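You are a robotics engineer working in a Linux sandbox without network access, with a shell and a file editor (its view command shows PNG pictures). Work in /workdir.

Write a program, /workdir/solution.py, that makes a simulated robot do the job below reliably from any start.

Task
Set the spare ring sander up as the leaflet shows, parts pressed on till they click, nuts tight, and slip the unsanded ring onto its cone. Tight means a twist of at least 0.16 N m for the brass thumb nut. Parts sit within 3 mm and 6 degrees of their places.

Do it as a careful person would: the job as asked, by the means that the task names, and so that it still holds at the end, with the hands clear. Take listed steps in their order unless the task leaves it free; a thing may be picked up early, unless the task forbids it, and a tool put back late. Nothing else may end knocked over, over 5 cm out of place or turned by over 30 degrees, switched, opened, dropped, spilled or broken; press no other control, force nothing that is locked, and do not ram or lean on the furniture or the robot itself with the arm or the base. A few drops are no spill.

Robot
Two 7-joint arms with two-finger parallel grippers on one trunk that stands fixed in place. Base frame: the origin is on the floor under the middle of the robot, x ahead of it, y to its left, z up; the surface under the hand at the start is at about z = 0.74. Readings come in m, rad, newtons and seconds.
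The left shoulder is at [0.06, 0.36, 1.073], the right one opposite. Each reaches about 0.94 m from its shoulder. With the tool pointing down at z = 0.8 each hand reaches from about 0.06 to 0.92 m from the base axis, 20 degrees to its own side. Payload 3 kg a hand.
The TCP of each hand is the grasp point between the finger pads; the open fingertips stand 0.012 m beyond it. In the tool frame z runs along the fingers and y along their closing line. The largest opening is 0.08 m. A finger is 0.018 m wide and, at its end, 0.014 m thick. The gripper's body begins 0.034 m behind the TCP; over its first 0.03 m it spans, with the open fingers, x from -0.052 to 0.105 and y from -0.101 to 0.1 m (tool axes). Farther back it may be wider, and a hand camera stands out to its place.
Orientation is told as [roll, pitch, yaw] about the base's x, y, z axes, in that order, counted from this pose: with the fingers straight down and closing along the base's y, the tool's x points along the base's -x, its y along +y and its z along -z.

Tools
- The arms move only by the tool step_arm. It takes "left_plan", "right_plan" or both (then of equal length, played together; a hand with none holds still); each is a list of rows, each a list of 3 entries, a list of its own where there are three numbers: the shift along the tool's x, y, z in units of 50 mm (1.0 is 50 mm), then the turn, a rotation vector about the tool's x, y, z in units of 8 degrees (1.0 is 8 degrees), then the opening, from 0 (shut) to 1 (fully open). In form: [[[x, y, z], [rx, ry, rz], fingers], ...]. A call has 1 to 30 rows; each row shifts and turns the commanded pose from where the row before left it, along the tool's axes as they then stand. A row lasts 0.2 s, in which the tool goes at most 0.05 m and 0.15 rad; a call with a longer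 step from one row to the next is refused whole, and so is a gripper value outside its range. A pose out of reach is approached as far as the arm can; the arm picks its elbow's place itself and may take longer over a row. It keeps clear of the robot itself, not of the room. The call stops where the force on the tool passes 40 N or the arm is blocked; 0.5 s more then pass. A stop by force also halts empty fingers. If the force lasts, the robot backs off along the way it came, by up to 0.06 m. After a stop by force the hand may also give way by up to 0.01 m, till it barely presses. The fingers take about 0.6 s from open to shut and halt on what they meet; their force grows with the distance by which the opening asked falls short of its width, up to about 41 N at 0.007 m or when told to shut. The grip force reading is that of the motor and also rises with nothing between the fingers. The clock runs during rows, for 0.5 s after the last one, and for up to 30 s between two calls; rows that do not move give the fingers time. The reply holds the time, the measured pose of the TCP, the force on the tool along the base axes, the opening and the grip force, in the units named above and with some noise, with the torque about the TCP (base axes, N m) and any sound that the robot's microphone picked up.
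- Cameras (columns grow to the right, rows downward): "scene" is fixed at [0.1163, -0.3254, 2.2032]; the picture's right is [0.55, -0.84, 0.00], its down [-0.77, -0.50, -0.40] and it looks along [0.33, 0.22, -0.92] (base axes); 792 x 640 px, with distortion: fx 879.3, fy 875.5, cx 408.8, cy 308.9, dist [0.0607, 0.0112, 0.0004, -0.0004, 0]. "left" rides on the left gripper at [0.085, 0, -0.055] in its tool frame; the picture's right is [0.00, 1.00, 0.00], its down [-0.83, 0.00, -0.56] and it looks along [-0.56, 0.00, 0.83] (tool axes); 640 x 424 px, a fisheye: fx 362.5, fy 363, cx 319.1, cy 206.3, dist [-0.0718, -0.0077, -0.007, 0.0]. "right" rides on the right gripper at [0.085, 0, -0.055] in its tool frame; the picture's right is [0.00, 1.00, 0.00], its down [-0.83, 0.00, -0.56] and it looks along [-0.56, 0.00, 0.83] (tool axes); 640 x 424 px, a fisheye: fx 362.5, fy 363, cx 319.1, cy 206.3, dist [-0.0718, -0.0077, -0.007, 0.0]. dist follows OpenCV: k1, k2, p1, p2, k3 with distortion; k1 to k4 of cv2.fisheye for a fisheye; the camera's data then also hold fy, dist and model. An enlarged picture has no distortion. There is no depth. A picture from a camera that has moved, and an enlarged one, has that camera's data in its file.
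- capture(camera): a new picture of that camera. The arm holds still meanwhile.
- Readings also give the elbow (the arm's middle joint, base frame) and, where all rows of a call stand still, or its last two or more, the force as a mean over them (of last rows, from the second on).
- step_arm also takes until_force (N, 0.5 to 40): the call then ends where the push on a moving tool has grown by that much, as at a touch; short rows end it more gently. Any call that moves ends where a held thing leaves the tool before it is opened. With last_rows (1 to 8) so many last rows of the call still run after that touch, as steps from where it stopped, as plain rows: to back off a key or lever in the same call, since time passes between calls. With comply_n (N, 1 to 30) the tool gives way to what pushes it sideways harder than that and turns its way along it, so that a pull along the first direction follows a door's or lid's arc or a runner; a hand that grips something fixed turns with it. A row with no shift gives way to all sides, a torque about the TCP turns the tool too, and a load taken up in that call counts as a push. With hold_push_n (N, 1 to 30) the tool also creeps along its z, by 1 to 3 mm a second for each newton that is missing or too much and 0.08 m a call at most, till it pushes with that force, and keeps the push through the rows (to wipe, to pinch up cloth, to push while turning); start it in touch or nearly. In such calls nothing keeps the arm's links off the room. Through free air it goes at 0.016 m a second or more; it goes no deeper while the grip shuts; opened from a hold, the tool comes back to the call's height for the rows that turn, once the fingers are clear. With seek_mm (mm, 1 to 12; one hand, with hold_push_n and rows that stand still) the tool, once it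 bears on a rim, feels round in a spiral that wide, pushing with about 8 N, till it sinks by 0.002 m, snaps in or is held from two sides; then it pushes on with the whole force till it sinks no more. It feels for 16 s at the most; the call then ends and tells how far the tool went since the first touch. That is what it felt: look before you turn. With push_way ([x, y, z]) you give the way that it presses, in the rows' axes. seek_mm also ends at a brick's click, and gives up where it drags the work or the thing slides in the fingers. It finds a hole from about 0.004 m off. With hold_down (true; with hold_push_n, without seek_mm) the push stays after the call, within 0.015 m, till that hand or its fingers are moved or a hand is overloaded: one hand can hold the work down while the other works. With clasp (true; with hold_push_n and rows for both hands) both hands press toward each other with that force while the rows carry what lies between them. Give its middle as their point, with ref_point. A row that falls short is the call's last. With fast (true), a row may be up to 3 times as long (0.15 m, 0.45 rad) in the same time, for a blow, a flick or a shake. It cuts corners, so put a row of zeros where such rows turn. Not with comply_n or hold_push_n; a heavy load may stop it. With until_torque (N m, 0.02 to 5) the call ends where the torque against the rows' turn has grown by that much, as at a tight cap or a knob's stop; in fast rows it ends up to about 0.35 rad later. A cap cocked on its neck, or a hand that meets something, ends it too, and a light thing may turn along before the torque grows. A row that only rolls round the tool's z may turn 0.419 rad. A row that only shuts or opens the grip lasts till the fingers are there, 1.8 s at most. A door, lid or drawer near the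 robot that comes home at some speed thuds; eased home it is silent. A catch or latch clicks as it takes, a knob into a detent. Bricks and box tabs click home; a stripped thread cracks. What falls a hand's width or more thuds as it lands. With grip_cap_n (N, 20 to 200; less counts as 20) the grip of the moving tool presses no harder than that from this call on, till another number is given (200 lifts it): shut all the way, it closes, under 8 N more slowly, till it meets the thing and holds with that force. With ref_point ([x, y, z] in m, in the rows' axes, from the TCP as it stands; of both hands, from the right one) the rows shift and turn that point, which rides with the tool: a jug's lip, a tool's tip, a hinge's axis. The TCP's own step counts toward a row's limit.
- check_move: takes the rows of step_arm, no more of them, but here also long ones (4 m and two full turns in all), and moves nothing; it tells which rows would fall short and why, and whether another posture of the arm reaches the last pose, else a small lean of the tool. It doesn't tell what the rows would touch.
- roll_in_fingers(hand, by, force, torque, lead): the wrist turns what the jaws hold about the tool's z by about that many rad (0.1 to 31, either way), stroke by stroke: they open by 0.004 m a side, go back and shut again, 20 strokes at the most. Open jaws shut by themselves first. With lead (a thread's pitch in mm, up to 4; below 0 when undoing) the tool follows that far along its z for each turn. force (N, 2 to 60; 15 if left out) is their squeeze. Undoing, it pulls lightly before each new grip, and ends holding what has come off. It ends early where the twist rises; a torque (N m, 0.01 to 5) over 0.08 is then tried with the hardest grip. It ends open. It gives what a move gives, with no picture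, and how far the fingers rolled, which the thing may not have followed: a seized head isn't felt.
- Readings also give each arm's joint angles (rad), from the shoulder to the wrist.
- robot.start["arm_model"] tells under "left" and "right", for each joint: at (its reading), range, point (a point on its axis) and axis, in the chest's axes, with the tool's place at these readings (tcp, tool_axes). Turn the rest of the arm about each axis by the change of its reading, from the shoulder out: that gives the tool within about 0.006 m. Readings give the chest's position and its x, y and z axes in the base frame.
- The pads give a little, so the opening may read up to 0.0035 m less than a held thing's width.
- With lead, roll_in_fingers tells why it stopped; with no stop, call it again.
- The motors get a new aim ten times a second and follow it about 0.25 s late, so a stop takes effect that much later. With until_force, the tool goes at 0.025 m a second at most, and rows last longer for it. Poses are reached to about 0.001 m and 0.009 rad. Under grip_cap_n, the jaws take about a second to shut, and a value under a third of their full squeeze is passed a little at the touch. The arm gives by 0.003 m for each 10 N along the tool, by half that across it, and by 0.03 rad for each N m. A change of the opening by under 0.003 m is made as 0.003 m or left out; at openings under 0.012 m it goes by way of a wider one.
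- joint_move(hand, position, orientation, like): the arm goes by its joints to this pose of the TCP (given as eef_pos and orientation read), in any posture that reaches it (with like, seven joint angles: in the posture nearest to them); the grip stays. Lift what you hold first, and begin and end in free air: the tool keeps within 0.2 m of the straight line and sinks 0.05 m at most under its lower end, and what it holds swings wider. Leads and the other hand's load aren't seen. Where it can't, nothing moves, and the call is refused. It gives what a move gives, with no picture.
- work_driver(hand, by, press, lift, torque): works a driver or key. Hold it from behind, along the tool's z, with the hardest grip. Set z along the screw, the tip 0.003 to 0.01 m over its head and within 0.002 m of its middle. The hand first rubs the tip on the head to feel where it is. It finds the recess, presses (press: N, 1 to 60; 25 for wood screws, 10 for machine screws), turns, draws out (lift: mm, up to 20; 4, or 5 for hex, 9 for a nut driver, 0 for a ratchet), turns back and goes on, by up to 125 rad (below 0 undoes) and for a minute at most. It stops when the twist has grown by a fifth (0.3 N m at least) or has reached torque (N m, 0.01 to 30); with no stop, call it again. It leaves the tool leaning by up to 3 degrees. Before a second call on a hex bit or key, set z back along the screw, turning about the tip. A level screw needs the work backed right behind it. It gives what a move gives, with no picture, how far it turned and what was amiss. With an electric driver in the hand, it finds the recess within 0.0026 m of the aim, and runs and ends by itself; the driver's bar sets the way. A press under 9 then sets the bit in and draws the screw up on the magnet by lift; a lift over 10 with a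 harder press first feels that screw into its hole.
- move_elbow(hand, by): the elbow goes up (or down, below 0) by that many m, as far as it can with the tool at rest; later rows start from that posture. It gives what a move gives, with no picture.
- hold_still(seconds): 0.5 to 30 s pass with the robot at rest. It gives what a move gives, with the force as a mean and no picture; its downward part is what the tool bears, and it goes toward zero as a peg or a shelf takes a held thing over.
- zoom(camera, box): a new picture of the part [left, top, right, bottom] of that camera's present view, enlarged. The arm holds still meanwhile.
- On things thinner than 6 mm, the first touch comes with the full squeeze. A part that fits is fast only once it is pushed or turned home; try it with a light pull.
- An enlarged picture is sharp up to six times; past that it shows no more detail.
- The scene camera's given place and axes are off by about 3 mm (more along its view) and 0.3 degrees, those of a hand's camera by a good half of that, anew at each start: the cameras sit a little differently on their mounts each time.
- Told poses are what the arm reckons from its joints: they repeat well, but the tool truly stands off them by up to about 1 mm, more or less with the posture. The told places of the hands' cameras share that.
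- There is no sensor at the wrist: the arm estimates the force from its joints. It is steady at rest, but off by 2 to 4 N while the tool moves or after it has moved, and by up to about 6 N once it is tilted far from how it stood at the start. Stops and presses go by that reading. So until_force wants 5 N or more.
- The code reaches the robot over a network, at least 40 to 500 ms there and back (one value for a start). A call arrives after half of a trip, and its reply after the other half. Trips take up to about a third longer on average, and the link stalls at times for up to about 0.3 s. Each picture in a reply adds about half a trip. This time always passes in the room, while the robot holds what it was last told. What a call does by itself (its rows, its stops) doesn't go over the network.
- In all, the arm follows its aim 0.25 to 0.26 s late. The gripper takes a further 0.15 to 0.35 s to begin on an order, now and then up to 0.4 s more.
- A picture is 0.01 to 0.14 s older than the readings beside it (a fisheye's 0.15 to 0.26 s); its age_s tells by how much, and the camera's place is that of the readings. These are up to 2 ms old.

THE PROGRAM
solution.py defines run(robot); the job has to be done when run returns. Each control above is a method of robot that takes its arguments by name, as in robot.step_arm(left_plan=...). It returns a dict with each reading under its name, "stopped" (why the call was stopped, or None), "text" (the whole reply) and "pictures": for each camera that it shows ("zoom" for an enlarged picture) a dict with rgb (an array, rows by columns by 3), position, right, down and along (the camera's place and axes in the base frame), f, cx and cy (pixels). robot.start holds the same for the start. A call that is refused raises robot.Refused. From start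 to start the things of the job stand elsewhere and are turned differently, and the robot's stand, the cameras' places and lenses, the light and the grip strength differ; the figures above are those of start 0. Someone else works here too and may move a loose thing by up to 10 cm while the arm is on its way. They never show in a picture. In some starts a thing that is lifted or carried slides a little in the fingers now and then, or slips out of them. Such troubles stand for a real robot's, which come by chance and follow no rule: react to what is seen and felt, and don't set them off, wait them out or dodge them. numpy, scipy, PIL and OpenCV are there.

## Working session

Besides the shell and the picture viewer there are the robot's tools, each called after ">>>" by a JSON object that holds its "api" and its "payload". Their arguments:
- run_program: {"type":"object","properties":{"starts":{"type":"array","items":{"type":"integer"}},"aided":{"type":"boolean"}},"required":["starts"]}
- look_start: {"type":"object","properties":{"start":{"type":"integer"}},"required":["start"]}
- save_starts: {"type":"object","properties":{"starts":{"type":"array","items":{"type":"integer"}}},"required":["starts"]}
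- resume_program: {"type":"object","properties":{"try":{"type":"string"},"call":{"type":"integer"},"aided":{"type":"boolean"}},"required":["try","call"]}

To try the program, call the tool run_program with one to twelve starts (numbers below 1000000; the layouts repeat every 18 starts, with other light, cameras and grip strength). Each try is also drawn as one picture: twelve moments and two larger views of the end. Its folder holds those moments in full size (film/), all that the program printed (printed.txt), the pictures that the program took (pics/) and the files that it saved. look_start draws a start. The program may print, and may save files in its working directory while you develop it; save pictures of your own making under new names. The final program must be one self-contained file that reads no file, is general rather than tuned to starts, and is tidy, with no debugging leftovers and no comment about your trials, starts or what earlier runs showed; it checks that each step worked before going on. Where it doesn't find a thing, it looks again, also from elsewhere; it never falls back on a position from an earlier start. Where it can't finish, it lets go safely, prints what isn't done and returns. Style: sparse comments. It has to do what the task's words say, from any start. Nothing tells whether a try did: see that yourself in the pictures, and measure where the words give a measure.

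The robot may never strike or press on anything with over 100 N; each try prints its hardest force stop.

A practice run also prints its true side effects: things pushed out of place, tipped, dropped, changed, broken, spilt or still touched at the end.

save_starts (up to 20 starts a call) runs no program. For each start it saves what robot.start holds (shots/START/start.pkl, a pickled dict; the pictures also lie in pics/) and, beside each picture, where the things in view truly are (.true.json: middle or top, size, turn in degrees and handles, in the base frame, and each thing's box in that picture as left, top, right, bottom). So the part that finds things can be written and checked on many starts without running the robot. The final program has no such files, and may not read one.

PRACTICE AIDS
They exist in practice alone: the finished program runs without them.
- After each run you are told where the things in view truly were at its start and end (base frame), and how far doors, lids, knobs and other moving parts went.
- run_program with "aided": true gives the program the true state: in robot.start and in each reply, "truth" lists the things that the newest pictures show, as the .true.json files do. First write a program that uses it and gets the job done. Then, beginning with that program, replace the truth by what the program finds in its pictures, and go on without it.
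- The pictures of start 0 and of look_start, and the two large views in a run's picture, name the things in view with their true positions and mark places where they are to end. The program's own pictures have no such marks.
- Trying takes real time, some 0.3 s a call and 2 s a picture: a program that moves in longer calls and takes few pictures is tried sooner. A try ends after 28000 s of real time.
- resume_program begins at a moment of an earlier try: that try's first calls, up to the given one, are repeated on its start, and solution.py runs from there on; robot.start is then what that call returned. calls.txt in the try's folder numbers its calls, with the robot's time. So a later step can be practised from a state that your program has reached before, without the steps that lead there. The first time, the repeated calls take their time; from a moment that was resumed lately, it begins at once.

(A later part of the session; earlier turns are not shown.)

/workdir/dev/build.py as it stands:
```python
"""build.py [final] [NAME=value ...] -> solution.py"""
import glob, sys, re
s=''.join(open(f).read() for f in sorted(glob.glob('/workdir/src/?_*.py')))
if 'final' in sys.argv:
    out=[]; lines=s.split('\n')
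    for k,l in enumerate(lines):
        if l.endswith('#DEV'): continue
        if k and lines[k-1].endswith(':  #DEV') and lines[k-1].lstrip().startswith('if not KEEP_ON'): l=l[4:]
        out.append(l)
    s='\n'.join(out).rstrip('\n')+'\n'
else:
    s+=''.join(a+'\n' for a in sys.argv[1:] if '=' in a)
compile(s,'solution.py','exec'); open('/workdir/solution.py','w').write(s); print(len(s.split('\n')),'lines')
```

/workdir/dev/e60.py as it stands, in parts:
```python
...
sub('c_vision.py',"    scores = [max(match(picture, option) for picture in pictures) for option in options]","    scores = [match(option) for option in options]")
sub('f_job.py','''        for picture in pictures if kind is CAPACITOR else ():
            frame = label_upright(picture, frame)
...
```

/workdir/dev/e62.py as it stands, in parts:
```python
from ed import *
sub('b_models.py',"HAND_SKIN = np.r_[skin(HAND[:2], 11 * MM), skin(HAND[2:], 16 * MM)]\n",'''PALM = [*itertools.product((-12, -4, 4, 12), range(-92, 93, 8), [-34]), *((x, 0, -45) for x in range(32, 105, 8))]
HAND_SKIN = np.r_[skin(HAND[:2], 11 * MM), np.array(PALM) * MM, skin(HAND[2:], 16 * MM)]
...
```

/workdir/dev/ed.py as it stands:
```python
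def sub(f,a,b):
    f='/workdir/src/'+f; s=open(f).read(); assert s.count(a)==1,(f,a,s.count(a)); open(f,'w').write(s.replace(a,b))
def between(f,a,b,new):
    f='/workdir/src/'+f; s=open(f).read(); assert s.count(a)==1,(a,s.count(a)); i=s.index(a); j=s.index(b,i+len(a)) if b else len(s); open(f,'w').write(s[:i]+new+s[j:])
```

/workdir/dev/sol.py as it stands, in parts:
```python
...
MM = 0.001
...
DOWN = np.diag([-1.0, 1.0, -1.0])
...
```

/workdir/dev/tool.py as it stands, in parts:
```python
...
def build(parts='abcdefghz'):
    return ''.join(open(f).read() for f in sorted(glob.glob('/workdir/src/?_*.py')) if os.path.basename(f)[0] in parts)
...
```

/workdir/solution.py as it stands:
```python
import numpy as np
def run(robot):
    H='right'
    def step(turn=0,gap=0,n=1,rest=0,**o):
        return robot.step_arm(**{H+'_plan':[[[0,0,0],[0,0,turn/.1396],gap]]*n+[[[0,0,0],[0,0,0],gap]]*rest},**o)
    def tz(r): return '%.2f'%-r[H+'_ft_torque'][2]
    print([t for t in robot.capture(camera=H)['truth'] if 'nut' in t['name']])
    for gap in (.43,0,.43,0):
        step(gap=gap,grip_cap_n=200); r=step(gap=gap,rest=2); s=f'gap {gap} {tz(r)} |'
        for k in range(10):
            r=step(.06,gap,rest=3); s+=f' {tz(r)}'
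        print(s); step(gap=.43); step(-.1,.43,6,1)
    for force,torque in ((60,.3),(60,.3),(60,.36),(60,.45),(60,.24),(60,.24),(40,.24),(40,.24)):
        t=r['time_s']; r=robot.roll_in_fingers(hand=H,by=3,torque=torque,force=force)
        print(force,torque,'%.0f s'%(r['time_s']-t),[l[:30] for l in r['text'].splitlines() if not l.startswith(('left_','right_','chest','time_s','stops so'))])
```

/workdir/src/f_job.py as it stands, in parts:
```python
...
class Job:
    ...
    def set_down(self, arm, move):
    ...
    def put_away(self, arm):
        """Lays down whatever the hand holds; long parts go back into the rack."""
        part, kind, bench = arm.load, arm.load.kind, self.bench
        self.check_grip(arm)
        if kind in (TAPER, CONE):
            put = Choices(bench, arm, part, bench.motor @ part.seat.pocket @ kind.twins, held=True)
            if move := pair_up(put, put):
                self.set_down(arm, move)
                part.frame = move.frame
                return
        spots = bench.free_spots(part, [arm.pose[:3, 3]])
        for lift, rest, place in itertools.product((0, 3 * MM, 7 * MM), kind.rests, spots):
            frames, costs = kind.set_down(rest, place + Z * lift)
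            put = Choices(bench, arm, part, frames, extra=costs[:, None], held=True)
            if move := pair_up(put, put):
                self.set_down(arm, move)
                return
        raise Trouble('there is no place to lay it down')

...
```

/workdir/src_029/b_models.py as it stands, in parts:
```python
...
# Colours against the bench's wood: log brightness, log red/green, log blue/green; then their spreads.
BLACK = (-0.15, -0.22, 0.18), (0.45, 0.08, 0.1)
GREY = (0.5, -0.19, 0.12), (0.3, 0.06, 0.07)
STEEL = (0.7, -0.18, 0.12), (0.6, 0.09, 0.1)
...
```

```bash
cd /workdir/dev; export OMP_NUM_THREADS=1 OPENBLAS_NUM_THREADS=1
python - <<'E'
from ed import *
sub('b_models.py',"BLACK = (-0.15, -0.22, 0.18)","BLACK = (-0.1, -0.23, 0.19)")
sub('b_models.py',"GREY = (0.5, -0.19, 0.12), (0.3, 0.06, 0.07)","GREY = (0.68, -0.225, 0.16), (0.35, 0.06, 0.07)")
E
grep -h TROUBLE ../runs/029_*/log.txt | cut -c1-120; grep -v " fit " ../runs/029_start74/log.txt | grep -B14 -A10 "cannot get" | cut -c1-170;  echo; grep -v " fit " ../runs/029_start70/log.txt | grep -B8 -A6 "fell short" | cut -c1-170
```

```text
161 TROUBLE capacitor it slipped out of the fingers
202 TROUBLE capacitor it slipped out of the fingers
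871 TROUBLE thumb nut it slipped out of the fingers
1496 TROUBLE thumb nut it slipped out of the fingers
238 TROUBLE capacitor cover it slipped out of the fingers
307 TROUBLE thumb nut the fingers did not close on it
114 TROUBLE capacitor the dust pan was not found
292 TROUBLE capacitor it slipped out of the fingers
718 TROUBLE thumb nut the left arm fell short
401 TROUBLE capacitor the hand cannot get at it
199 TROUBLE capacitor it slipped out of the fingers
307 TROUBLE thumb nut it slipped out of the fingers
78 == find capacitor
88 off [0.57 -2.04 -0.03] 0.25
112 identify [895.5 606.6 762.7] share 0.37 [913.3 576.3 752.7] up [-1.00 0.00 0.00]
188 identify [865.5 120.6 768.3] share 0.64 [877.6 146.2 760.0] up [1.00 0.00 -0.00]
205 identify [895.5 153.6 768.3] share 0.81 [880.1 145.5 752.3] up [-1.00 0.00 0.00]
205 == find capacitor cover
229 identify [931.5 612.6 769.7] share 0.35 [949.7 647.8 762.7] up [1.00 -0.00 -0.00]
342 identify [640.5 618.6 773.1] share 0.28 [635.7 632.7 763.6] up [1.00 -0.00 -0.00]
353 identify [466.5 297.6 773.1] share 0.91 [458.9 300.4 760.8] up [0.00 0.00 1.00]
353 == find thumb nut
370 identify [649.5 492.6 751.5] share 0.87 [649.7 492.8 747.3] up [-0.00 0.00 1.00]
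370 == find thumb nut
390 identify [724.5 210.6 751.5] share 0.93 [723.4 211.3 747.5] up [-0.00 -0.00 1.00]
401 label [0.47 0.17 0 0]
401 TROUBLE capacitor the hand cannot get at it
401 == find capacitor
437 identify [883.5 147.6 768.3] share 0.81 [880.3 145.0 752.3] up [-1.00 -0.00 -0.00]
449 label [0.48 0.17 0 0]
449 == rake capacitor left 90/35
471 approach left -0.22 side [0.11 0.15 -0.00] of 10 F [-1.80 -1.10 1.30] False
474 gripped 21.8 for 23.0
475 stroke -27/-49/27 [92.8 46.5] [-4.30 9.03]
495 approach left 0.90 side [-0.12 -0.50 0.18] of 5 F [-2.30 -0.60 -1.00] False
499 == find capacitor
510 identify [880.5 156.6 768.3] share 0.76 [875.0 151.9 752.3] up [1.00 0.00 -0.00]

684 rolled the twist at the wrist rose to the torque asked for [-0.61 -0.29 -0.30]
686 proud -6.96 fast True
686 == carry thumb nut left -64/-1/-8 > -45/-5 True 0.52
702 approach left 0.33 side [0.04 -0.18 -0.00] of 10 F [-0.30 -1.30 0.40] False
704 gripped 22.4 for 24.0
714 approach left 3.85 side [-0.47 0.21 0.00] of 8 F [-3.60 -2.30 5.70] False
714 slid [0.75 -0.77 0.00]
715 in 1.49 clicks 0
718 TROUBLE thumb nut the left arm fell short
718 proud -0.52 fast False
718 == tighten right 0
731 approach left -0.29 side [0.36 -0.52 -0.01] of 8 F [0.40 -0.10 -1.00] False
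794 rolled None [-1.14 -0.92 -3.70]
798 approach left 0.32 side [0.36 -0.05 -0.10] of 8 F [-0.90 0.70 -0.50] False
860 rolled None [-0.64 -0.42 -2.80]
```

```bash
cd /workdir/dev; export OMP_NUM_THREADS=1 OPENBLAS_NUM_THREADS=1
python - <<'E'
from ed import *
sub('f_job.py',"""        for lift, rest, place in itertools.product((0, 3 * MM, 7 * MM), kind.rests, spots):
            frames, costs = kind.set_down(rest, place + Z * lift)
""","""        as_held = DOWN @ arm.grip[:3, :3].T
        ways = [*itertools.product((0, 3, 7), kind.rests), *itertools.product((0, 7, 15), [as_held])]
        for (lift, rest), place in itertools.product(ways, spots):
            frames, costs = kind.set_down(rest, place + Z * lift * MM)
""")
E
cd ..; python dev/build.py "KEEP_ON=False" "LIMIT=8000"; cd dev; (time python mock.py 7 | tail -5) 2>&1 | tail -9; cat mock.py | head -70
```

```text
1881 lines
7 done [1, 1, 1, 1, 1, 1, 1, 1, 1, 1, 1, 1, 1, 1] sim 929 calls 277 pics 92 cpu 68

real	1m10.708s
user	1m9.841s
sys	0m0.710s
"""kinematic smoke test: no physics, no pictures"""
from t11 import *
import sol
class Mock:
    class Refused(Exception): pass
    def __init__(s,n):
        s.p={'left':pose((.63,.25,1.08),DOWN),'right':pose((.56,-.24,1.12),DOWN)}; s.op={'left':.08,'right':.08}; s.t=0; s.calls=0; s.pics=0; s.rolls=0
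        s.lens=json.load(open('/workdir/start0/pics/000_left.json'))
        s.start=s.reply(); s.start['pictures']={k:s.pic(k) for k in s.p}
    def pic(s,k):
        c=s.p[k]@CAMERA; return dict(s.lens,rgb=np.full((424,640,3),90,np.uint8),position=c[:3,3],right=c[:3,0],down=c[:3,1],along=c[:3,2])
    def reply(s,stopped=None,text=''):
        r=dict(time_s=s.t,stopped=stopped,text=text); s.calls+=1
        for k,p in s.p.items():
            r.update({k+'_eef_pos':p[:3,3].copy(),k+'_orientation':Rotation.from_matrix(p[:3,:3]@DOWN).as_euler('xyz'),k+'_opening':s.op[k],k+'_ft_force':[0.,0,0],k+'_joint angles':[0.]*7,k+'_elbow':np.zeros(3)})
        return r
    def step_arm(s,left_plan=None,right_plan=None,**o):
        k,rows=('left',left_plan) if left_plan else ('right',right_plan); json.dumps([rows,o]); assert 0<len(rows)<=30
        for d,w,g in rows:
            assert length(d)<=1 and length(w)*8*DEG<=.15 and 0<=g<=1
            s.p[k]=s.p[k]@pose(np.array(d)*.05,turn(np.array(w)*8*DEG)); s.t+=.2
            if g*.08>s.op[k] or not s.held(k): s.op[k]=g*.08 if g or 'grip_cap_n' not in o else s.op[k]-SPARE/2
        s.t+=.7
        return s.reply(text='heard: snap' if sys._getframe(2).f_code.co_name=='push' and RANDOM.random()<.4 else '')
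    def joint_move(s,hand,position,orientation,like): s.p[hand]=pose(position,DOWN); s.t+=4; return s.reply()
    def held(s,k): return any(a.name==k and a.load for a in s.job.arms)
    def capture(s,camera): s.pics+=1; return dict(text='',pictures={camera:s.pic(camera)})
    def zoom(s,camera,box): s.pics+=1; json.dumps(box); return dict(text='',pictures={'zoom':s.pic(camera)})
    def roll_in_fingers(s,hand,**o): s.rolls+=1; s.t+=55; return s.reply('the twist rose to the torque' if s.rolls%3==0 else None)
def go(n):
    os.chdir('/tmp'); 
    for f in ('log.txt','calls.log'): open(f,'w')
    w=world(n); r=Mock(n); job=r.job=Job(r); t0=time.time()
    def loc(p,sh,f,sig,*a,**k):
        if sh is NUT.shapes and abs(f[2,3]-.954)<1e-4: f=shifted(f,-Z*.002)
        return f,.8
    sol.locate=loc; Arm.calibrate=lambda s:None
    def fm(): job.bench.place_motor(w.motor); job.bench.leaflets=list(w.leaflets); return True
    job.find_motor=fm
    def cands(part,*a):
        f=w.parts[job.bench.parts.index(part)].frame
        f=f if part.hint is None else pose(part.hint,f[:3,:3]); sol.recognise=lambda *a:(.8,f)
        return [(.8,f[:3,3])]
    job.candidates=cands
    job.survey()
    for p in job.bench.parts: job.mount(p)
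    job.finish(); print(n,'done',[int(p.done) for p in job.bench.parts],'sim',round(r.t),'calls',r.calls,'pics',r.pics,'cpu',round(time.time()-t0))
if __name__=='__main__':
    for n in sys.argv[1:]: go(int(n))
```

```bash
cd /workdir; cp -r src src_032
```

```text
(no output)
```

>>> {"api": "run_program", "payload": {"starts": [78,79,80,81,82,83,84,85,86,87,88,89]}}

```text
start 78: the program ran to its end; ended at 1293 s after 406 calls; force stops 0; side effects: none; picture: runs/032_start78/film.png
truly, at the start (base frame, m): blue dust pan middle [0.764, -0.341, 0.758], turned -103.0 degrees; unsanded ring middle [0.612, -0.33, 0.759], turned 90.0 degrees; steel flange middle [0.612, 0.17, 0.765], turned -90.0 degrees; emery drum middle [0.612, 0.355, 0.774], turned -90.0 degrees; hard felt wheel middle [0.612, 0.23, 0.772], turned -90.0 degrees; steel flange middle [0.612, 0.295, 0.765], turned -90.0 degrees; capacitor cover middle [0.787, 0.269, 0.761], turned -16.0 degrees; steel taper middle [0.612, -0.027, 0.76], turned -118.0 degrees; sandpaper cone middle [0.612, -0.18, 0.761], turned 90.0 degrees; brass clamp ring middle [0.612, -0.275, 0.762], turned -180.0 degrees; black locking collar middle [0.612, 0.105, 0.761], turned 0.0 degrees; black capacitor middle [0.682, 0.21, 0.753], turned -3.0 degrees; brass thumb nut middle [0.498, 0.316, 0.748], turned -90.0 degrees; brass thumb nut middle [0.628, 0.446, 0.748], turned 107.0 degrees
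truly, at the end (base frame, m): blue dust pan middle [0.788, -0.145, 0.758], turned -90.0 degrees; unsanded ring middle [0.787, -0.126, 0.828], turned -38.0 degrees; steel flange middle [0.787, 0.21, 0.828], turned 0.0 degrees; emery drum middle [0.787, 0.181, 0.828], turned 0.0 degrees; hard felt wheel middle [0.787, 0.198, 0.828], turned 0.0 degrees; steel flange middle [0.787, 0.166, 0.828], turned 0.0 degrees; capacitor cover middle [0.788, 0.051, 0.923], turned -90.0 degrees; steel taper middle [0.787, -0.116, 0.828], turned 176.0 degrees; sandpaper cone middle [0.787, -0.139, 0.828], turned 170.0 degrees; brass clamp ring middle [0.787, -0.106, 0.828], turned 110.0 degrees; black locking collar middle [0.787, 0.224, 0.828], turned -180.0 degrees; black capacitor middle [0.787, 0.05, 0.919], turned 91.0 degrees; brass thumb nut middle [0.787, 0.013, 0.952], turned 143.0 degrees; brass thumb nut middle [0.787, 0.087, 0.952], turned -74.0 degrees
The sander is set up and the ring is on its cone.

start 79: the program ran to its end; ended at 1131 s after 397 calls; force stops 0; side effects: none; picture: runs/032_start79/film.png
truly, at the start (base frame, m): blue dust pan middle [0.651, -0.474, 0.758], turned -164.0 degrees; unsanded ring middle [0.562, -0.33, 0.759], turned 90.0 degrees; steel flange middle [0.562, 0.17, 0.765], turned -90.0 degrees; emery drum middle [0.562, 0.355, 0.774], turned -90.0 degrees; hard felt wheel middle [0.562, 0.23, 0.772], turned -90.0 degrees; steel flange middle [0.562, 0.295, 0.765], turned -90.0 degrees; capacitor cover middle [0.735, 0.466, 0.761], turned -140.0 degrees; steel taper middle [0.562, -0.027, 0.76], turned -118.0 degrees; sandpaper cone middle [0.562, -0.18, 0.761], turned 90.0 degrees; brass clamp ring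 middle [0.562, -0.275, 0.762], turned -180.0 degrees; black locking collar middle [0.562, 0.105, 0.761], turned 0.0 degrees; black capacitor middle [0.823, 0.304, 0.753], turned -154.0 degrees; brass thumb nut middle [0.738, 0.311, 0.748], turned -46.0 degrees; brass thumb nut middle [0.673, 0.182, 0.748], turned -178.0 degrees
truly, at the end (base frame, m): blue dust pan middle [0.737, -0.145, 0.758], turned -90.0 degrees; unsanded ring middle [0.737, -0.126, 0.828], turned -163.0 degrees; steel flange middle [0.737, 0.21, 0.828], turned 0.0 degrees; emery drum middle [0.737, 0.181, 0.828], turned 0.0 degrees; hard felt wheel middle [0.737, 0.198, 0.828], turned 0.0 degrees; steel flange middle [0.737, 0.166, 0.827], turned -180.0 degrees; capacitor cover middle [0.738, 0.051, 0.923], turned -90.0 degrees; steel taper middle [0.737, -0.116, 0.828], turned 179.0 degrees; sandpaper cone middle [0.737, -0.139, 0.828], turned 178.0 degrees; brass clamp ring middle [0.737, -0.106, 0.828], turned 154.0 degrees; black locking collar middle [0.737, 0.224, 0.828], turned 0.0 degrees; brass thumb nut middle [0.737, 0.087, 0.952], turned 122.0 degrees; brass thumb nut middle [0.737, 0.013, 0.952], turned 42.0 degrees; large plain band middle [0.552, 0.624, 0.745], turned -50.0 degrees
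The sander is set up and the ring is on its cone.

start 80: the program ran to its end; ended at 1417 s after 505 calls; force stops 0; side effects: none; picture: runs/032_start80/film.png
truly, at the start (base frame, m): blue dust pan middle [0.744, -0.419, 0.758], turned 24.0 degrees; unsanded ring middle [0.612, -0.33, 0.759], turned 90.0 degrees; steel flange middle [0.612, 0.17, 0.765], turned -90.0 degrees; emery drum middle [0.612, 0.355, 0.774], turned -90.0 degrees; hard felt wheel middle [0.612, 0.23, 0.772], turned -90.0 degrees; steel flange middle [0.612, 0.295, 0.765], turned -90.0 degrees; capacitor cover middle [0.812, 0.277, 0.761], turned 141.0 degrees; steel taper middle [0.612, -0.027, 0.76], turned -118.0 degrees; sandpaper cone middle [0.612, -0.18, 0.761], turned 90.0 degrees; brass clamp ring middle [0.612, -0.275, 0.762], turned -180.0 degrees; black locking collar middle [0.612, 0.105, 0.761], turned 0.0 degrees; black capacitor middle [0.866, 0.172, 0.753], turned 148.0 degrees; brass thumb nut middle [0.827, 0.389, 0.748], turned 10.0 degrees; brass thumb nut middle [0.501, 0.282, 0.748], turned 45.0 degrees
truly, at the end (base frame, m): blue dust pan middle [0.787, -0.144, 0.758], turned 90.0 degrees; unsanded ring middle [0.787, -0.125, 0.828], turned 81.0 degrees; steel flange middle [0.787, 0.21, 0.828], turned 0.0 degrees; emery drum middle [0.787, 0.181, 0.828], turned 0.0 degrees; hard felt wheel middle [0.787, 0.198, 0.828], turned 0.0 degrees; steel flange middle [0.787, 0.166, 0.828], turned -180.0 degrees; capacitor cover middle [0.787, 0.051, 0.923], turned 89.0 degrees; steel taper middle [0.787, -0.116, 0.828], turned 180.0 degrees; sandpaper cone middle [0.787, -0.139, 0.828], turned 179.0 degrees; brass clamp ring middle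 [0.787, -0.106, 0.828], turned 151.0 degrees; black locking collar middle [0.787, 0.224, 0.828], turned 0.0 degrees; black capacitor middle [0.787, 0.05, 0.918], turned 90.0 degrees; brass thumb nut middle [0.787, 0.087, 0.952], turned -49.0 degrees; brass thumb nut middle [0.787, 0.013, 0.952], turned -140.0 degrees
capacitor: it slipped out of the fingers
The sander is set up and the ring is on its cone.

start 81: the program ran to its end; ended at 1727 s after 552 calls; force stops 0; side effects: none; picture: runs/032_start81/film.png
truly, at the start (base frame, m): blue dust pan middle [0.654, -0.452, 0.758], turned -165.0 degrees; unsanded ring middle [0.562, -0.33, 0.759], turned 90.0 degrees; steel flange middle [0.562, 0.17, 0.765], turned -90.0 degrees; emery drum middle [0.562, 0.355, 0.774], turned -90.0 degrees; hard felt wheel middle [0.562, 0.23, 0.772], turned -90.0 degrees; steel flange middle [0.562, 0.295, 0.765], turned -90.0 degrees; capacitor cover middle [0.797, 0.465, 0.761], turned -71.0 degrees; steel taper middle [0.562, -0.027, 0.76], turned -118.0 degrees; sandpaper cone middle [0.562, -0.18, 0.761], turned 90.0 degrees; brass clamp ring middle [0.562, -0.275, 0.762], turned -180.0 degrees; black locking collar middle [0.562, 0.105, 0.761], turned 0.0 degrees; black capacitor middle [0.632, 0.499, 0.753], turned -162.0 degrees; brass thumb nut middle [0.389, 0.194, 0.748], turned -108.0 degrees; brass thumb nut middle [0.819, 0.128, 0.748], turned -143.0 degrees
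truly, at the end (base frame, m): blue dust pan middle [0.736, -0.146, 0.758], turned -90.0 degrees; unsanded ring middle [0.737, -0.125, 0.828], turned -4.0 degrees; emery drum middle [0.737, 0.181, 0.828], turned -179.0 degrees; hard felt wheel middle [0.737, 0.198, 0.828], turned 0.0 degrees; steel flange middle [0.737, 0.166, 0.827], turned -180.0 degrees; capacitor cover middle [0.738, 0.05, 0.923], turned -90.0 degrees; steel taper middle [0.737, -0.116, 0.828], turned 0.0 degrees; sandpaper cone middle [0.737, -0.139, 0.828], turned 179.0 degrees; brass clamp ring middle [0.737, -0.106, 0.828], turned 178.0 degrees; black locking collar middle [0.737, 0.224, 0.828], turned 0.0 degrees; brass thumb nut middle [0.737, 0.087, 0.952], turned 109.0 degrees; brass thumb nut middle [0.737, 0.013, 0.952], turned 0.0 degrees; large plain band middle [0.552, 0.624, 0.745], turned -50.0 degrees
The sander is set up and the ring is on its cone.

start 82: the program ran to its end; ended at 1541 s after 499 calls; force stops 0; side effects: none; picture: runs/032_start82/film.png
truly, at the start (base frame, m): blue dust pan middle [0.599, -0.497, 0.758], turned 173.0 degrees; unsanded ring middle [0.612, -0.38, 0.759], turned 90.0 degrees; steel flange middle [0.612, 0.12, 0.765], turned -90.0 degrees; emery drum middle [0.612, 0.305, 0.774], turned -90.0 degrees; hard felt wheel middle [0.612, 0.18, 0.772], turned -90.0 degrees; steel flange middle [0.612, 0.245, 0.765], turned -90.0 degrees; capacitor cover middle [0.795, 0.392, 0.761], turned -139.0 degrees; steel taper middle [0.612, -0.077, 0.76], turned -118.0 degrees; sandpaper cone middle [0.612, -0.23, 0.761], turned 90.0 degrees; brass clamp ring middle [0.612, -0.325, 0.762], turned -180.0 degrees; black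 locking collar middle [0.612, 0.055, 0.761], turned 0.0 degrees; black capacitor middle [0.873, 0.073, 0.753], turned 166.0 degrees; brass thumb nut middle [0.815, 0.17, 0.748], turned -163.0 degrees; brass thumb nut middle [0.736, -0.095, 0.748], turned 0.0 degrees
truly, at the end (base frame, m): blue dust pan middle [0.787, -0.195, 0.758], turned -90.0 degrees; unsanded ring middle [0.787, -0.176, 0.828], turned 30.0 degrees; steel flange middle [0.787, 0.16, 0.828], turned 0.0 degrees; emery drum middle [0.787, 0.131, 0.828], turned 0.0 degrees; hard felt wheel middle [0.787, 0.148, 0.828], turned 0.0 degrees; steel flange middle [0.787, 0.116, 0.828], turned 0.0 degrees; capacitor cover middle [0.787, 0.0, 0.923], turned 89.0 degrees; steel taper middle [0.787, -0.166, 0.828], turned 180.0 degrees; sandpaper cone middle [0.787, -0.189, 0.828], turned 173.0 degrees; brass clamp ring middle [0.787, -0.156, 0.828], turned 174.0 degrees; black locking collar middle [0.787, 0.174, 0.828], turned -180.0 degrees; brass thumb nut middle [0.787, -0.037, 0.952], turned -58.0 degrees; brass thumb nut middle [0.787, 0.037, 0.952], turned -124.0 degrees
The sander is set up and the ring is on its cone.

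start 83: the program ran to its end; ended at 1316 s after 460 calls; force stops 0; side effects: none; picture: runs/032_start83/film.png
truly, at the start (base frame, m): blue dust pan middle [0.661, -0.421, 0.758], turned 71.0 degrees; unsanded ring middle [0.612, -0.28, 0.759], turned 90.0 degrees; steel flange middle [0.612, 0.22, 0.765], turned -90.0 degrees; emery drum middle [0.612, 0.405, 0.774], turned -90.0 degrees; hard felt wheel middle [0.612, 0.28, 0.772], turned -90.0 degrees; steel flange middle [0.612, 0.345, 0.765], turned -90.0 degrees; capacitor cover middle [0.849, 0.43, 0.761], turned 175.0 degrees; steel taper middle [0.612, 0.023, 0.76], turned -118.0 degrees; sandpaper cone middle [0.612, -0.13, 0.761], turned 90.0 degrees; brass clamp ring middle [0.612, -0.225, 0.762], turned -180.0 degrees; black locking collar middle [0.612, 0.155, 0.761], turned 0.0 degrees; black capacitor middle [0.812, 0.232, 0.753], turned -109.0 degrees; brass thumb nut middle [0.461, 0.263, 0.748], turned -90.0 degrees; brass thumb nut middle [0.731, 0.321, 0.748], turned 125.0 degrees
truly, at the end (base frame, m): blue dust pan middle [0.789, -0.096, 0.758], turned -90.0 degrees; unsanded ring middle [0.787, -0.076, 0.828], turned 51.0 degrees; steel flange middle [0.787, 0.26, 0.828], turned 0.0 degrees; emery drum middle [0.787, 0.231, 0.828], turned 0.0 degrees; hard felt wheel middle [0.787, 0.248, 0.828], turned 0.0 degrees; steel flange middle [0.787, 0.216, 0.828], turned 180.0 degrees; capacitor cover middle [0.787, 0.101, 0.923], turned 90.0 degrees; steel taper middle [0.787, -0.066, 0.828], turned 0.0 degrees; sandpaper cone middle [0.787, -0.089, 0.828], turned 175.0 degrees; brass clamp ring middle [0.787, -0.056, 0.828], turned 1.0 degrees; black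 locking collar middle [0.787, 0.274, 0.828], turned -180.0 degrees; black capacitor middle [0.787, 0.1, 0.919], turned 90.0 degrees; brass thumb nut middle [0.787, 0.063, 0.952], turned 121.0 degrees; brass thumb nut middle [0.787, 0.137, 0.952], turned 71.0 degrees
The sander is set up and the ring is on its cone.

start 84: the program ran to its end; ended at 1152 s after 400 calls; force stops 0; side effects: none; picture: runs/032_start84/film.png
truly, at the start (base frame, m): blue dust pan middle [0.75, -0.517, 0.758], turned 130.0 degrees; unsanded ring middle [0.612, -0.38, 0.759], turned 90.0 degrees; steel flange middle [0.612, 0.12, 0.765], turned -90.0 degrees; emery drum middle [0.612, 0.305, 0.774], turned -90.0 degrees; hard felt wheel middle [0.612, 0.18, 0.772], turned -90.0 degrees; steel flange middle [0.612, 0.245, 0.765], turned -90.0 degrees; capacitor cover middle [0.73, 0.256, 0.761], turned -89.0 degrees; steel taper middle [0.612, -0.077, 0.76], turned -118.0 degrees; sandpaper cone middle [0.612, -0.23, 0.761], turned 90.0 degrees; brass clamp ring middle [0.612, -0.325, 0.762], turned -180.0 degrees; black locking collar middle [0.612, 0.055, 0.761], turned 0.0 degrees; black capacitor middle [0.699, 0.349, 0.753], turned -14.0 degrees; brass thumb nut middle [0.805, 0.193, 0.748], turned 32.0 degrees; brass thumb nut middle [0.525, 0.346, 0.748], turned -123.0 degrees
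truly, at the end (base frame, m): blue dust pan middle [0.787, -0.195, 0.758], turned 90.0 degrees; unsanded ring middle [0.787, -0.176, 0.828], turned 29.0 degrees; steel flange middle [0.787, 0.16, 0.828], turned 0.0 degrees; emery drum middle [0.787, 0.131, 0.828], turned 0.0 degrees; hard felt wheel middle [0.787, 0.148, 0.828], turned 0.0 degrees; steel flange middle [0.787, 0.116, 0.828], turned -180.0 degrees; capacitor cover middle [0.786, 0.001, 0.923], turned -90.0 degrees; steel taper middle [0.787, -0.166, 0.828], turned 177.0 degrees; sandpaper cone middle [0.787, -0.189, 0.828], turned 175.0 degrees; brass clamp ring middle [0.787, -0.156, 0.828], turned 173.0 degrees; black locking collar middle [0.787, 0.174, 0.828], turned -180.0 degrees; black capacitor middle [0.787, 0.001, 0.919], turned 90.0 degrees; brass thumb nut middle [0.787, 0.037, 0.952], turned 23.0 degrees; brass thumb nut middle [0.787, -0.037, 0.952], turned 60.0 degrees
The sander is set up and the ring is on its cone.

start 85: the program ran to its end; ended at 1306 s after 422 calls; force stops 0; side effects: none; picture: runs/032_start85/film.png
truly, at the start (base frame, m): blue dust pan middle [0.727, -0.54, 0.758], turned -100.0 degrees; unsanded ring middle [0.562, -0.43, 0.759], turned 90.0 degrees; steel flange middle [0.562, 0.07, 0.765], turned -90.0 degrees; emery drum middle [0.562, 0.255, 0.774], turned -90.0 degrees; hard felt wheel middle [0.562, 0.13, 0.772], turned -90.0 degrees; steel flange middle [0.562, 0.195, 0.765], turned -90.0 degrees; capacitor cover middle [0.848, 0.163, 0.761], turned 14.0 degrees; steel taper middle [0.562, -0.127, 0.76], turned -118.0 degrees; sandpaper cone middle [0.562, -0.28, 0.761], turned 90.0 degrees; brass clamp ring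 middle [0.562, -0.375, 0.762], turned -180.0 degrees; black locking collar middle [0.562, 0.005, 0.761], turned 0.0 degrees; black capacitor middle [0.822, 0.244, 0.753], turned 38.0 degrees; brass thumb nut middle [0.841, 0.328, 0.748], turned 74.0 degrees; brass thumb nut middle [0.707, 0.076, 0.748], turned -70.0 degrees
truly, at the end (base frame, m): blue dust pan middle [0.737, -0.245, 0.758], turned -90.0 degrees; unsanded ring middle [0.737, -0.226, 0.828], turned -145.0 degrees; steel flange middle [0.737, 0.11, 0.828], turned -180.0 degrees; emery drum middle [0.737, 0.081, 0.828], turned 0.0 degrees; hard felt wheel middle [0.737, 0.098, 0.828], turned 0.0 degrees; steel flange middle [0.737, 0.066, 0.828], turned -180.0 degrees; capacitor cover middle [0.736, -0.05, 0.923], turned -90.0 degrees; steel taper middle [0.737, -0.216, 0.828], turned 179.0 degrees; sandpaper cone middle [0.737, -0.239, 0.828], turned 15.0 degrees; brass clamp ring middle [0.737, -0.206, 0.828], turned 174.0 degrees; black locking collar middle [0.737, 0.124, 0.828], turned -180.0 degrees; black capacitor middle [0.737, -0.05, 0.919], turned 90.0 degrees; brass thumb nut middle [0.737, -0.087, 0.952], turned -50.0 degrees; brass thumb nut middle [0.737, -0.013, 0.952], turned -100.0 degrees; large plain band middle [0.552, 0.524, 0.745], turned -50.0 degrees; medium plain band middle [0.554, 0.593, 0.745], turned -46.0 degrees
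The sander is set up and the ring is on its cone.

start 86: the program ran to its end; ended at 1292 s after 457 calls; force stops 0; side effects: none; picture: runs/032_start86/film.png
truly, at the start (base frame, m): blue dust pan middle [0.659, -0.504, 0.758], turned 65.0 degrees; unsanded ring middle [0.562, -0.38, 0.759], turned 90.0 degrees; steel flange middle [0.562, 0.12, 0.765], turned -90.0 degrees; emery drum middle [0.562, 0.305, 0.774], turned -90.0 degrees; hard felt wheel middle [0.562, 0.18, 0.772], turned -90.0 degrees; steel flange middle [0.562, 0.245, 0.765], turned -90.0 degrees; capacitor cover middle [0.905, 0.148, 0.761], turned 108.0 degrees; steel taper middle [0.562, -0.077, 0.76], turned -118.0 degrees; sandpaper cone middle [0.562, -0.23, 0.761], turned 90.0 degrees; brass clamp ring middle [0.562, -0.325, 0.762], turned -180.0 degrees; black locking collar middle [0.562, 0.055, 0.761], turned 0.0 degrees; black capacitor middle [0.751, 0.342, 0.753], turned -118.0 degrees; brass thumb nut middle [0.781, 0.214, 0.748], turned -68.0 degrees; brass thumb nut middle [0.381, 0.192, 0.748], turned 71.0 degrees
truly, at the end (base frame, m): blue dust pan middle [0.738, -0.195, 0.758], turned 90.0 degrees; unsanded ring middle [0.737, -0.176, 0.828], turned 31.0 degrees; steel flange middle [0.737, 0.16, 0.828], turned -180.0 degrees; emery drum middle [0.737, 0.131, 0.828], turned 0.0 degrees; hard felt wheel middle [0.737, 0.148, 0.828], turned 0.0 degrees; steel flange middle [0.737, 0.116, 0.828], turned -180.0 degrees; capacitor cover middle [0.737, 0.0, 0.923], turned 90.0 degrees; steel taper middle [0.737, -0.166, 0.828], turned 180.0 degrees; sandpaper cone middle [0.737, -0.189, 0.828], turned 178.0 degrees; brass clamp ring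 middle [0.737, -0.156, 0.828], turned 34.0 degrees; black locking collar middle [0.737, 0.174, 0.828], turned -180.0 degrees; brass thumb nut middle [0.737, 0.037, 0.952], turned -72.0 degrees; brass thumb nut middle [0.737, -0.037, 0.952], turned -99.0 degrees; large plain band middle [0.552, 0.574, 0.745], turned -50.0 degrees; medium plain band middle [0.554, 0.643, 0.745], turned -46.0 degrees
capacitor: it is not where it was
The sander is set up and the ring is on its cone.

start 87: the program ran to its end; ended at 1252 s after 436 calls; force stops 0; side effects: none; picture: runs/032_start87/film.png
truly, at the start (base frame, m): blue dust pan middle [0.734, -0.508, 0.758], turned -80.0 degrees; unsanded ring middle [0.562, -0.38, 0.759], turned 90.0 degrees; steel flange middle [0.562, 0.12, 0.765], turned -90.0 degrees; emery drum middle [0.562, 0.305, 0.774], turned -90.0 degrees; hard felt wheel middle [0.562, 0.18, 0.772], turned -90.0 degrees; steel flange middle [0.562, 0.245, 0.765], turned -90.0 degrees; capacitor cover middle [0.754, 0.335, 0.761], turned -68.0 degrees; steel taper middle [0.562, -0.077, 0.76], turned -118.0 degrees; sandpaper cone middle [0.562, -0.23, 0.761], turned 90.0 degrees; brass clamp ring middle [0.562, -0.325, 0.762], turned -180.0 degrees; black locking collar middle [0.562, 0.055, 0.761], turned 0.0 degrees; black capacitor middle [0.508, 0.436, 0.753], turned -15.0 degrees; brass thumb nut middle [0.787, 0.202, 0.748], turned -81.0 degrees; brass thumb nut middle [0.843, 0.118, 0.748], turned 133.0 degrees
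truly, at the end (base frame, m): blue dust pan middle [0.737, -0.196, 0.758], turned 90.0 degrees; unsanded ring middle [0.737, -0.175, 0.828], turned 44.0 degrees; steel flange middle [0.737, 0.16, 0.828], turned 0.0 degrees; emery drum middle [0.737, 0.131, 0.828], turned 0.0 degrees; hard felt wheel middle [0.737, 0.148, 0.828], turned -1.0 degrees; steel flange middle [0.737, 0.116, 0.827], turned -180.0 degrees; capacitor cover middle [0.738, 0.001, 0.923], turned -90.0 degrees; steel taper middle [0.737, -0.166, 0.828], turned 180.0 degrees; sandpaper cone middle [0.737, -0.189, 0.828], turned 179.0 degrees; brass clamp ring middle [0.737, -0.156, 0.828], turned 175.0 degrees; black locking collar middle [0.737, 0.174, 0.828], turned -180.0 degrees; brass thumb nut middle [0.737, 0.037, 0.952], turned 33.0 degrees; brass thumb nut middle [0.737, -0.037, 0.952], turned -67.0 degrees; large plain band middle [0.552, 0.574, 0.745], turned -50.0 degrees; medium plain band middle [0.554, 0.643, 0.745], turned -46.0 degrees
The sander is set up and the ring is on its cone.

start 88: the program ran to its end; ended at 5677 s after 1913 calls; force stops 0; side effects: none; picture: runs/032_start88/film.png
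truly, at the start (base frame, m): blue dust pan middle [0.711, -0.455, 0.758], turned 137.0 degrees; unsanded ring middle [0.562, -0.43, 0.759], turned 90.0 degrees; steel flange middle [0.562, 0.07, 0.765], turned -90.0 degrees; emery drum middle [0.562, 0.255, 0.774], turned -90.0 degrees; hard felt wheel middle [0.562, 0.13, 0.772], turned -90.0 degrees; steel flange middle [0.562, 0.195, 0.765], turned -90.0 degrees; capacitor cover middle [0.867, 0.352, 0.761], turned 45.0 degrees; steel taper middle [0.562, -0.127, 0.76], turned -118.0 degrees; sandpaper cone middle [0.562, -0.28, 0.761], turned 90.0 degrees; brass clamp ring middle [0.562, -0.375, 0.762], turned -180.0 degrees; black locking collar middle [0.562, 0.005, 0.761], turned 0.0 degrees; black capacitor middle [0.499, 0.364, 0.753], turned 119.0 degrees; brass thumb nut middle [0.635, 0.055, 0.748], turned 124.0 degrees; brass thumb nut middle [0.613, 0.406, 0.748], turned 163.0 degrees; largest turquoise ring middle [0.612, 0.498, 0.746], turned -66.0 degrees; large plain band middle [0.552, 0.524, 0.745], turned -50.0 degrees
truly, at the end (base frame, m): blue dust pan middle [0.711, -0.455, 0.758], turned 137.0 degrees; unsanded ring middle [0.562, -0.43, 0.759], turned 90.0 degrees; steel flange middle [0.562, 0.07, 0.765], turned -90.0 degrees; emery drum middle [0.562, 0.255, 0.774], turned -90.0 degrees; hard felt wheel middle [0.562, 0.13, 0.772], turned -90.0 degrees; steel flange middle [0.562, 0.195, 0.765], turned -90.0 degrees; capacitor cover middle [0.397, -0.06, 0.761], turned 180.0 degrees; steel taper middle [0.729, 0.27, 0.748], turned -180.0 degrees; sandpaper cone middle [0.562, -0.28, 0.761], turned 90.0 degrees; brass clamp ring middle [0.562, -0.375, 0.762], turned -180.0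 degrees; black locking collar middle [0.562, 0.005, 0.761], turned 0.0 degrees; black capacitor middle [0.737, -0.05, 0.918], turned 89.0 degrees; brass thumb nut middle [0.635, 0.055, 0.748], turned 124.0 degrees; brass thumb nut middle [0.613, 0.406, 0.748], turned 163.0 degrees; large plain band middle [0.552, 0.524, 0.745], turned -50.0 degrees; medium plain band middle [0.554, 0.593, 0.745], turned -46.0 degrees
capacitor cover: it slipped out of the fingers
capacitor cover: it does not go on
capacitor cover: it does not go on
capacitor cover: it does not go on
capacitor cover: it does not go on
capacitor cover: it does not go on
capacitor cover: it does not go on
capacitor cover: it does not go on
capacitor cover: it does not go on
capacitor cover: it does not go on
capacitor cover: it does not go on
capacitor cover: it is not where it was
capacitor cover: it does not go on
capacitor cover: it does not go on
capacitor cover: it does not go on
capacitor cover: it does not go on
capacitor cover: it does not go on
capacitor cover: it does not go on
capacitor cover: it does not go on
capacitor cover: it does not go on
capacitor cover: it slipped out of the fingers
capacitor cover: the hand cannot get at it
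capacitor cover: it does not go on
capacitor cover: it slipped out of the fingers
capacitor cover: it does not go on
capacitor cover: it slipped out of the fingers
capacitor cover: it does not go on
capacitor cover: it does not go on
Stopped: the capacitor cover could not be fitted
Not done: capacitor cover, thumb nut, thumb nut, flange, emery drum, felt wheel, flange, locking collar, dust pan, steel taper, sandpaper cone, clamp ring, unsanded ring

start 89: the program ran to its end; ended at 1279 s after 431 calls; force stops 0; side effects: none; picture: runs/032_start89/film.png
truly, at the start (base frame, m): blue dust pan middle [0.696, -0.404, 0.758], turned -92.0 degrees; unsanded ring middle [0.562, -0.43, 0.759], turned 90.0 degrees; steel flange middle [0.562, 0.07, 0.765], turned -90.0 degrees; emery drum middle [0.562, 0.255, 0.774], turned -90.0 degrees; hard felt wheel middle [0.562, 0.13, 0.772], turned -90.0 degrees; steel flange middle [0.562, 0.195, 0.765], turned -90.0 degrees; capacitor cover middle [0.717, 0.289, 0.761], turned -156.0 degrees; steel taper middle [0.562, -0.127, 0.76], turned -118.0 degrees; sandpaper cone middle [0.562, -0.28, 0.761], turned 90.0 degrees; brass clamp ring middle [0.562, -0.375, 0.762], turned -180.0 degrees; black locking collar middle [0.562, 0.005, 0.761], turned 0.0 degrees; black capacitor middle [0.432, 0.169, 0.753], turned -113.0 degrees; brass thumb nut middle [0.487, 0.107, 0.748], turned 178.0 degrees; brass thumb nut middle [0.804, 0.103, 0.748], turned 124.0 degrees
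truly, at the end (base frame, m): blue dust pan middle [0.737, -0.246, 0.758], turned -90.0 degrees; unsanded ring middle [0.737, -0.225, 0.828], turned 84.0 degrees; steel flange middle [0.737, 0.11, 0.828], turned -180.0 degrees; emery drum middle [0.737, 0.081, 0.828], turned 0.0 degrees; hard felt wheel middle [0.737, 0.098, 0.828], turned 0.0 degrees; capacitor cover middle [0.736, -0.049, 0.923], turned -90.0 degrees; steel taper middle [0.737, -0.216, 0.828], turned 172.0 degrees; sandpaper cone middle [0.737, -0.239, 0.828], turned 179.0 degrees; brass clamp ring middle [0.737, -0.206, 0.828], turned 6.0 degrees; black locking collar middle [0.737, 0.124, 0.828], turned -180.0 degrees; brass thumb nut middle [0.737, -0.087, 0.952], turned -164.0 degrees; brass thumb nut middle [0.737, -0.013, 0.952], turned -100.0 degrees; large plain band middle [0.552, 0.524, 0.745], turned -50.0 degrees; medium plain band middle [0.554, 0.593, 0.745], turned -46.0 degrees; largest beaded band middle [0.554, 0.666, 0.747], turned -111.0 degrees
thumb nut: the fingers did not close on it
The sander is set up and the ring is on its cone.
```

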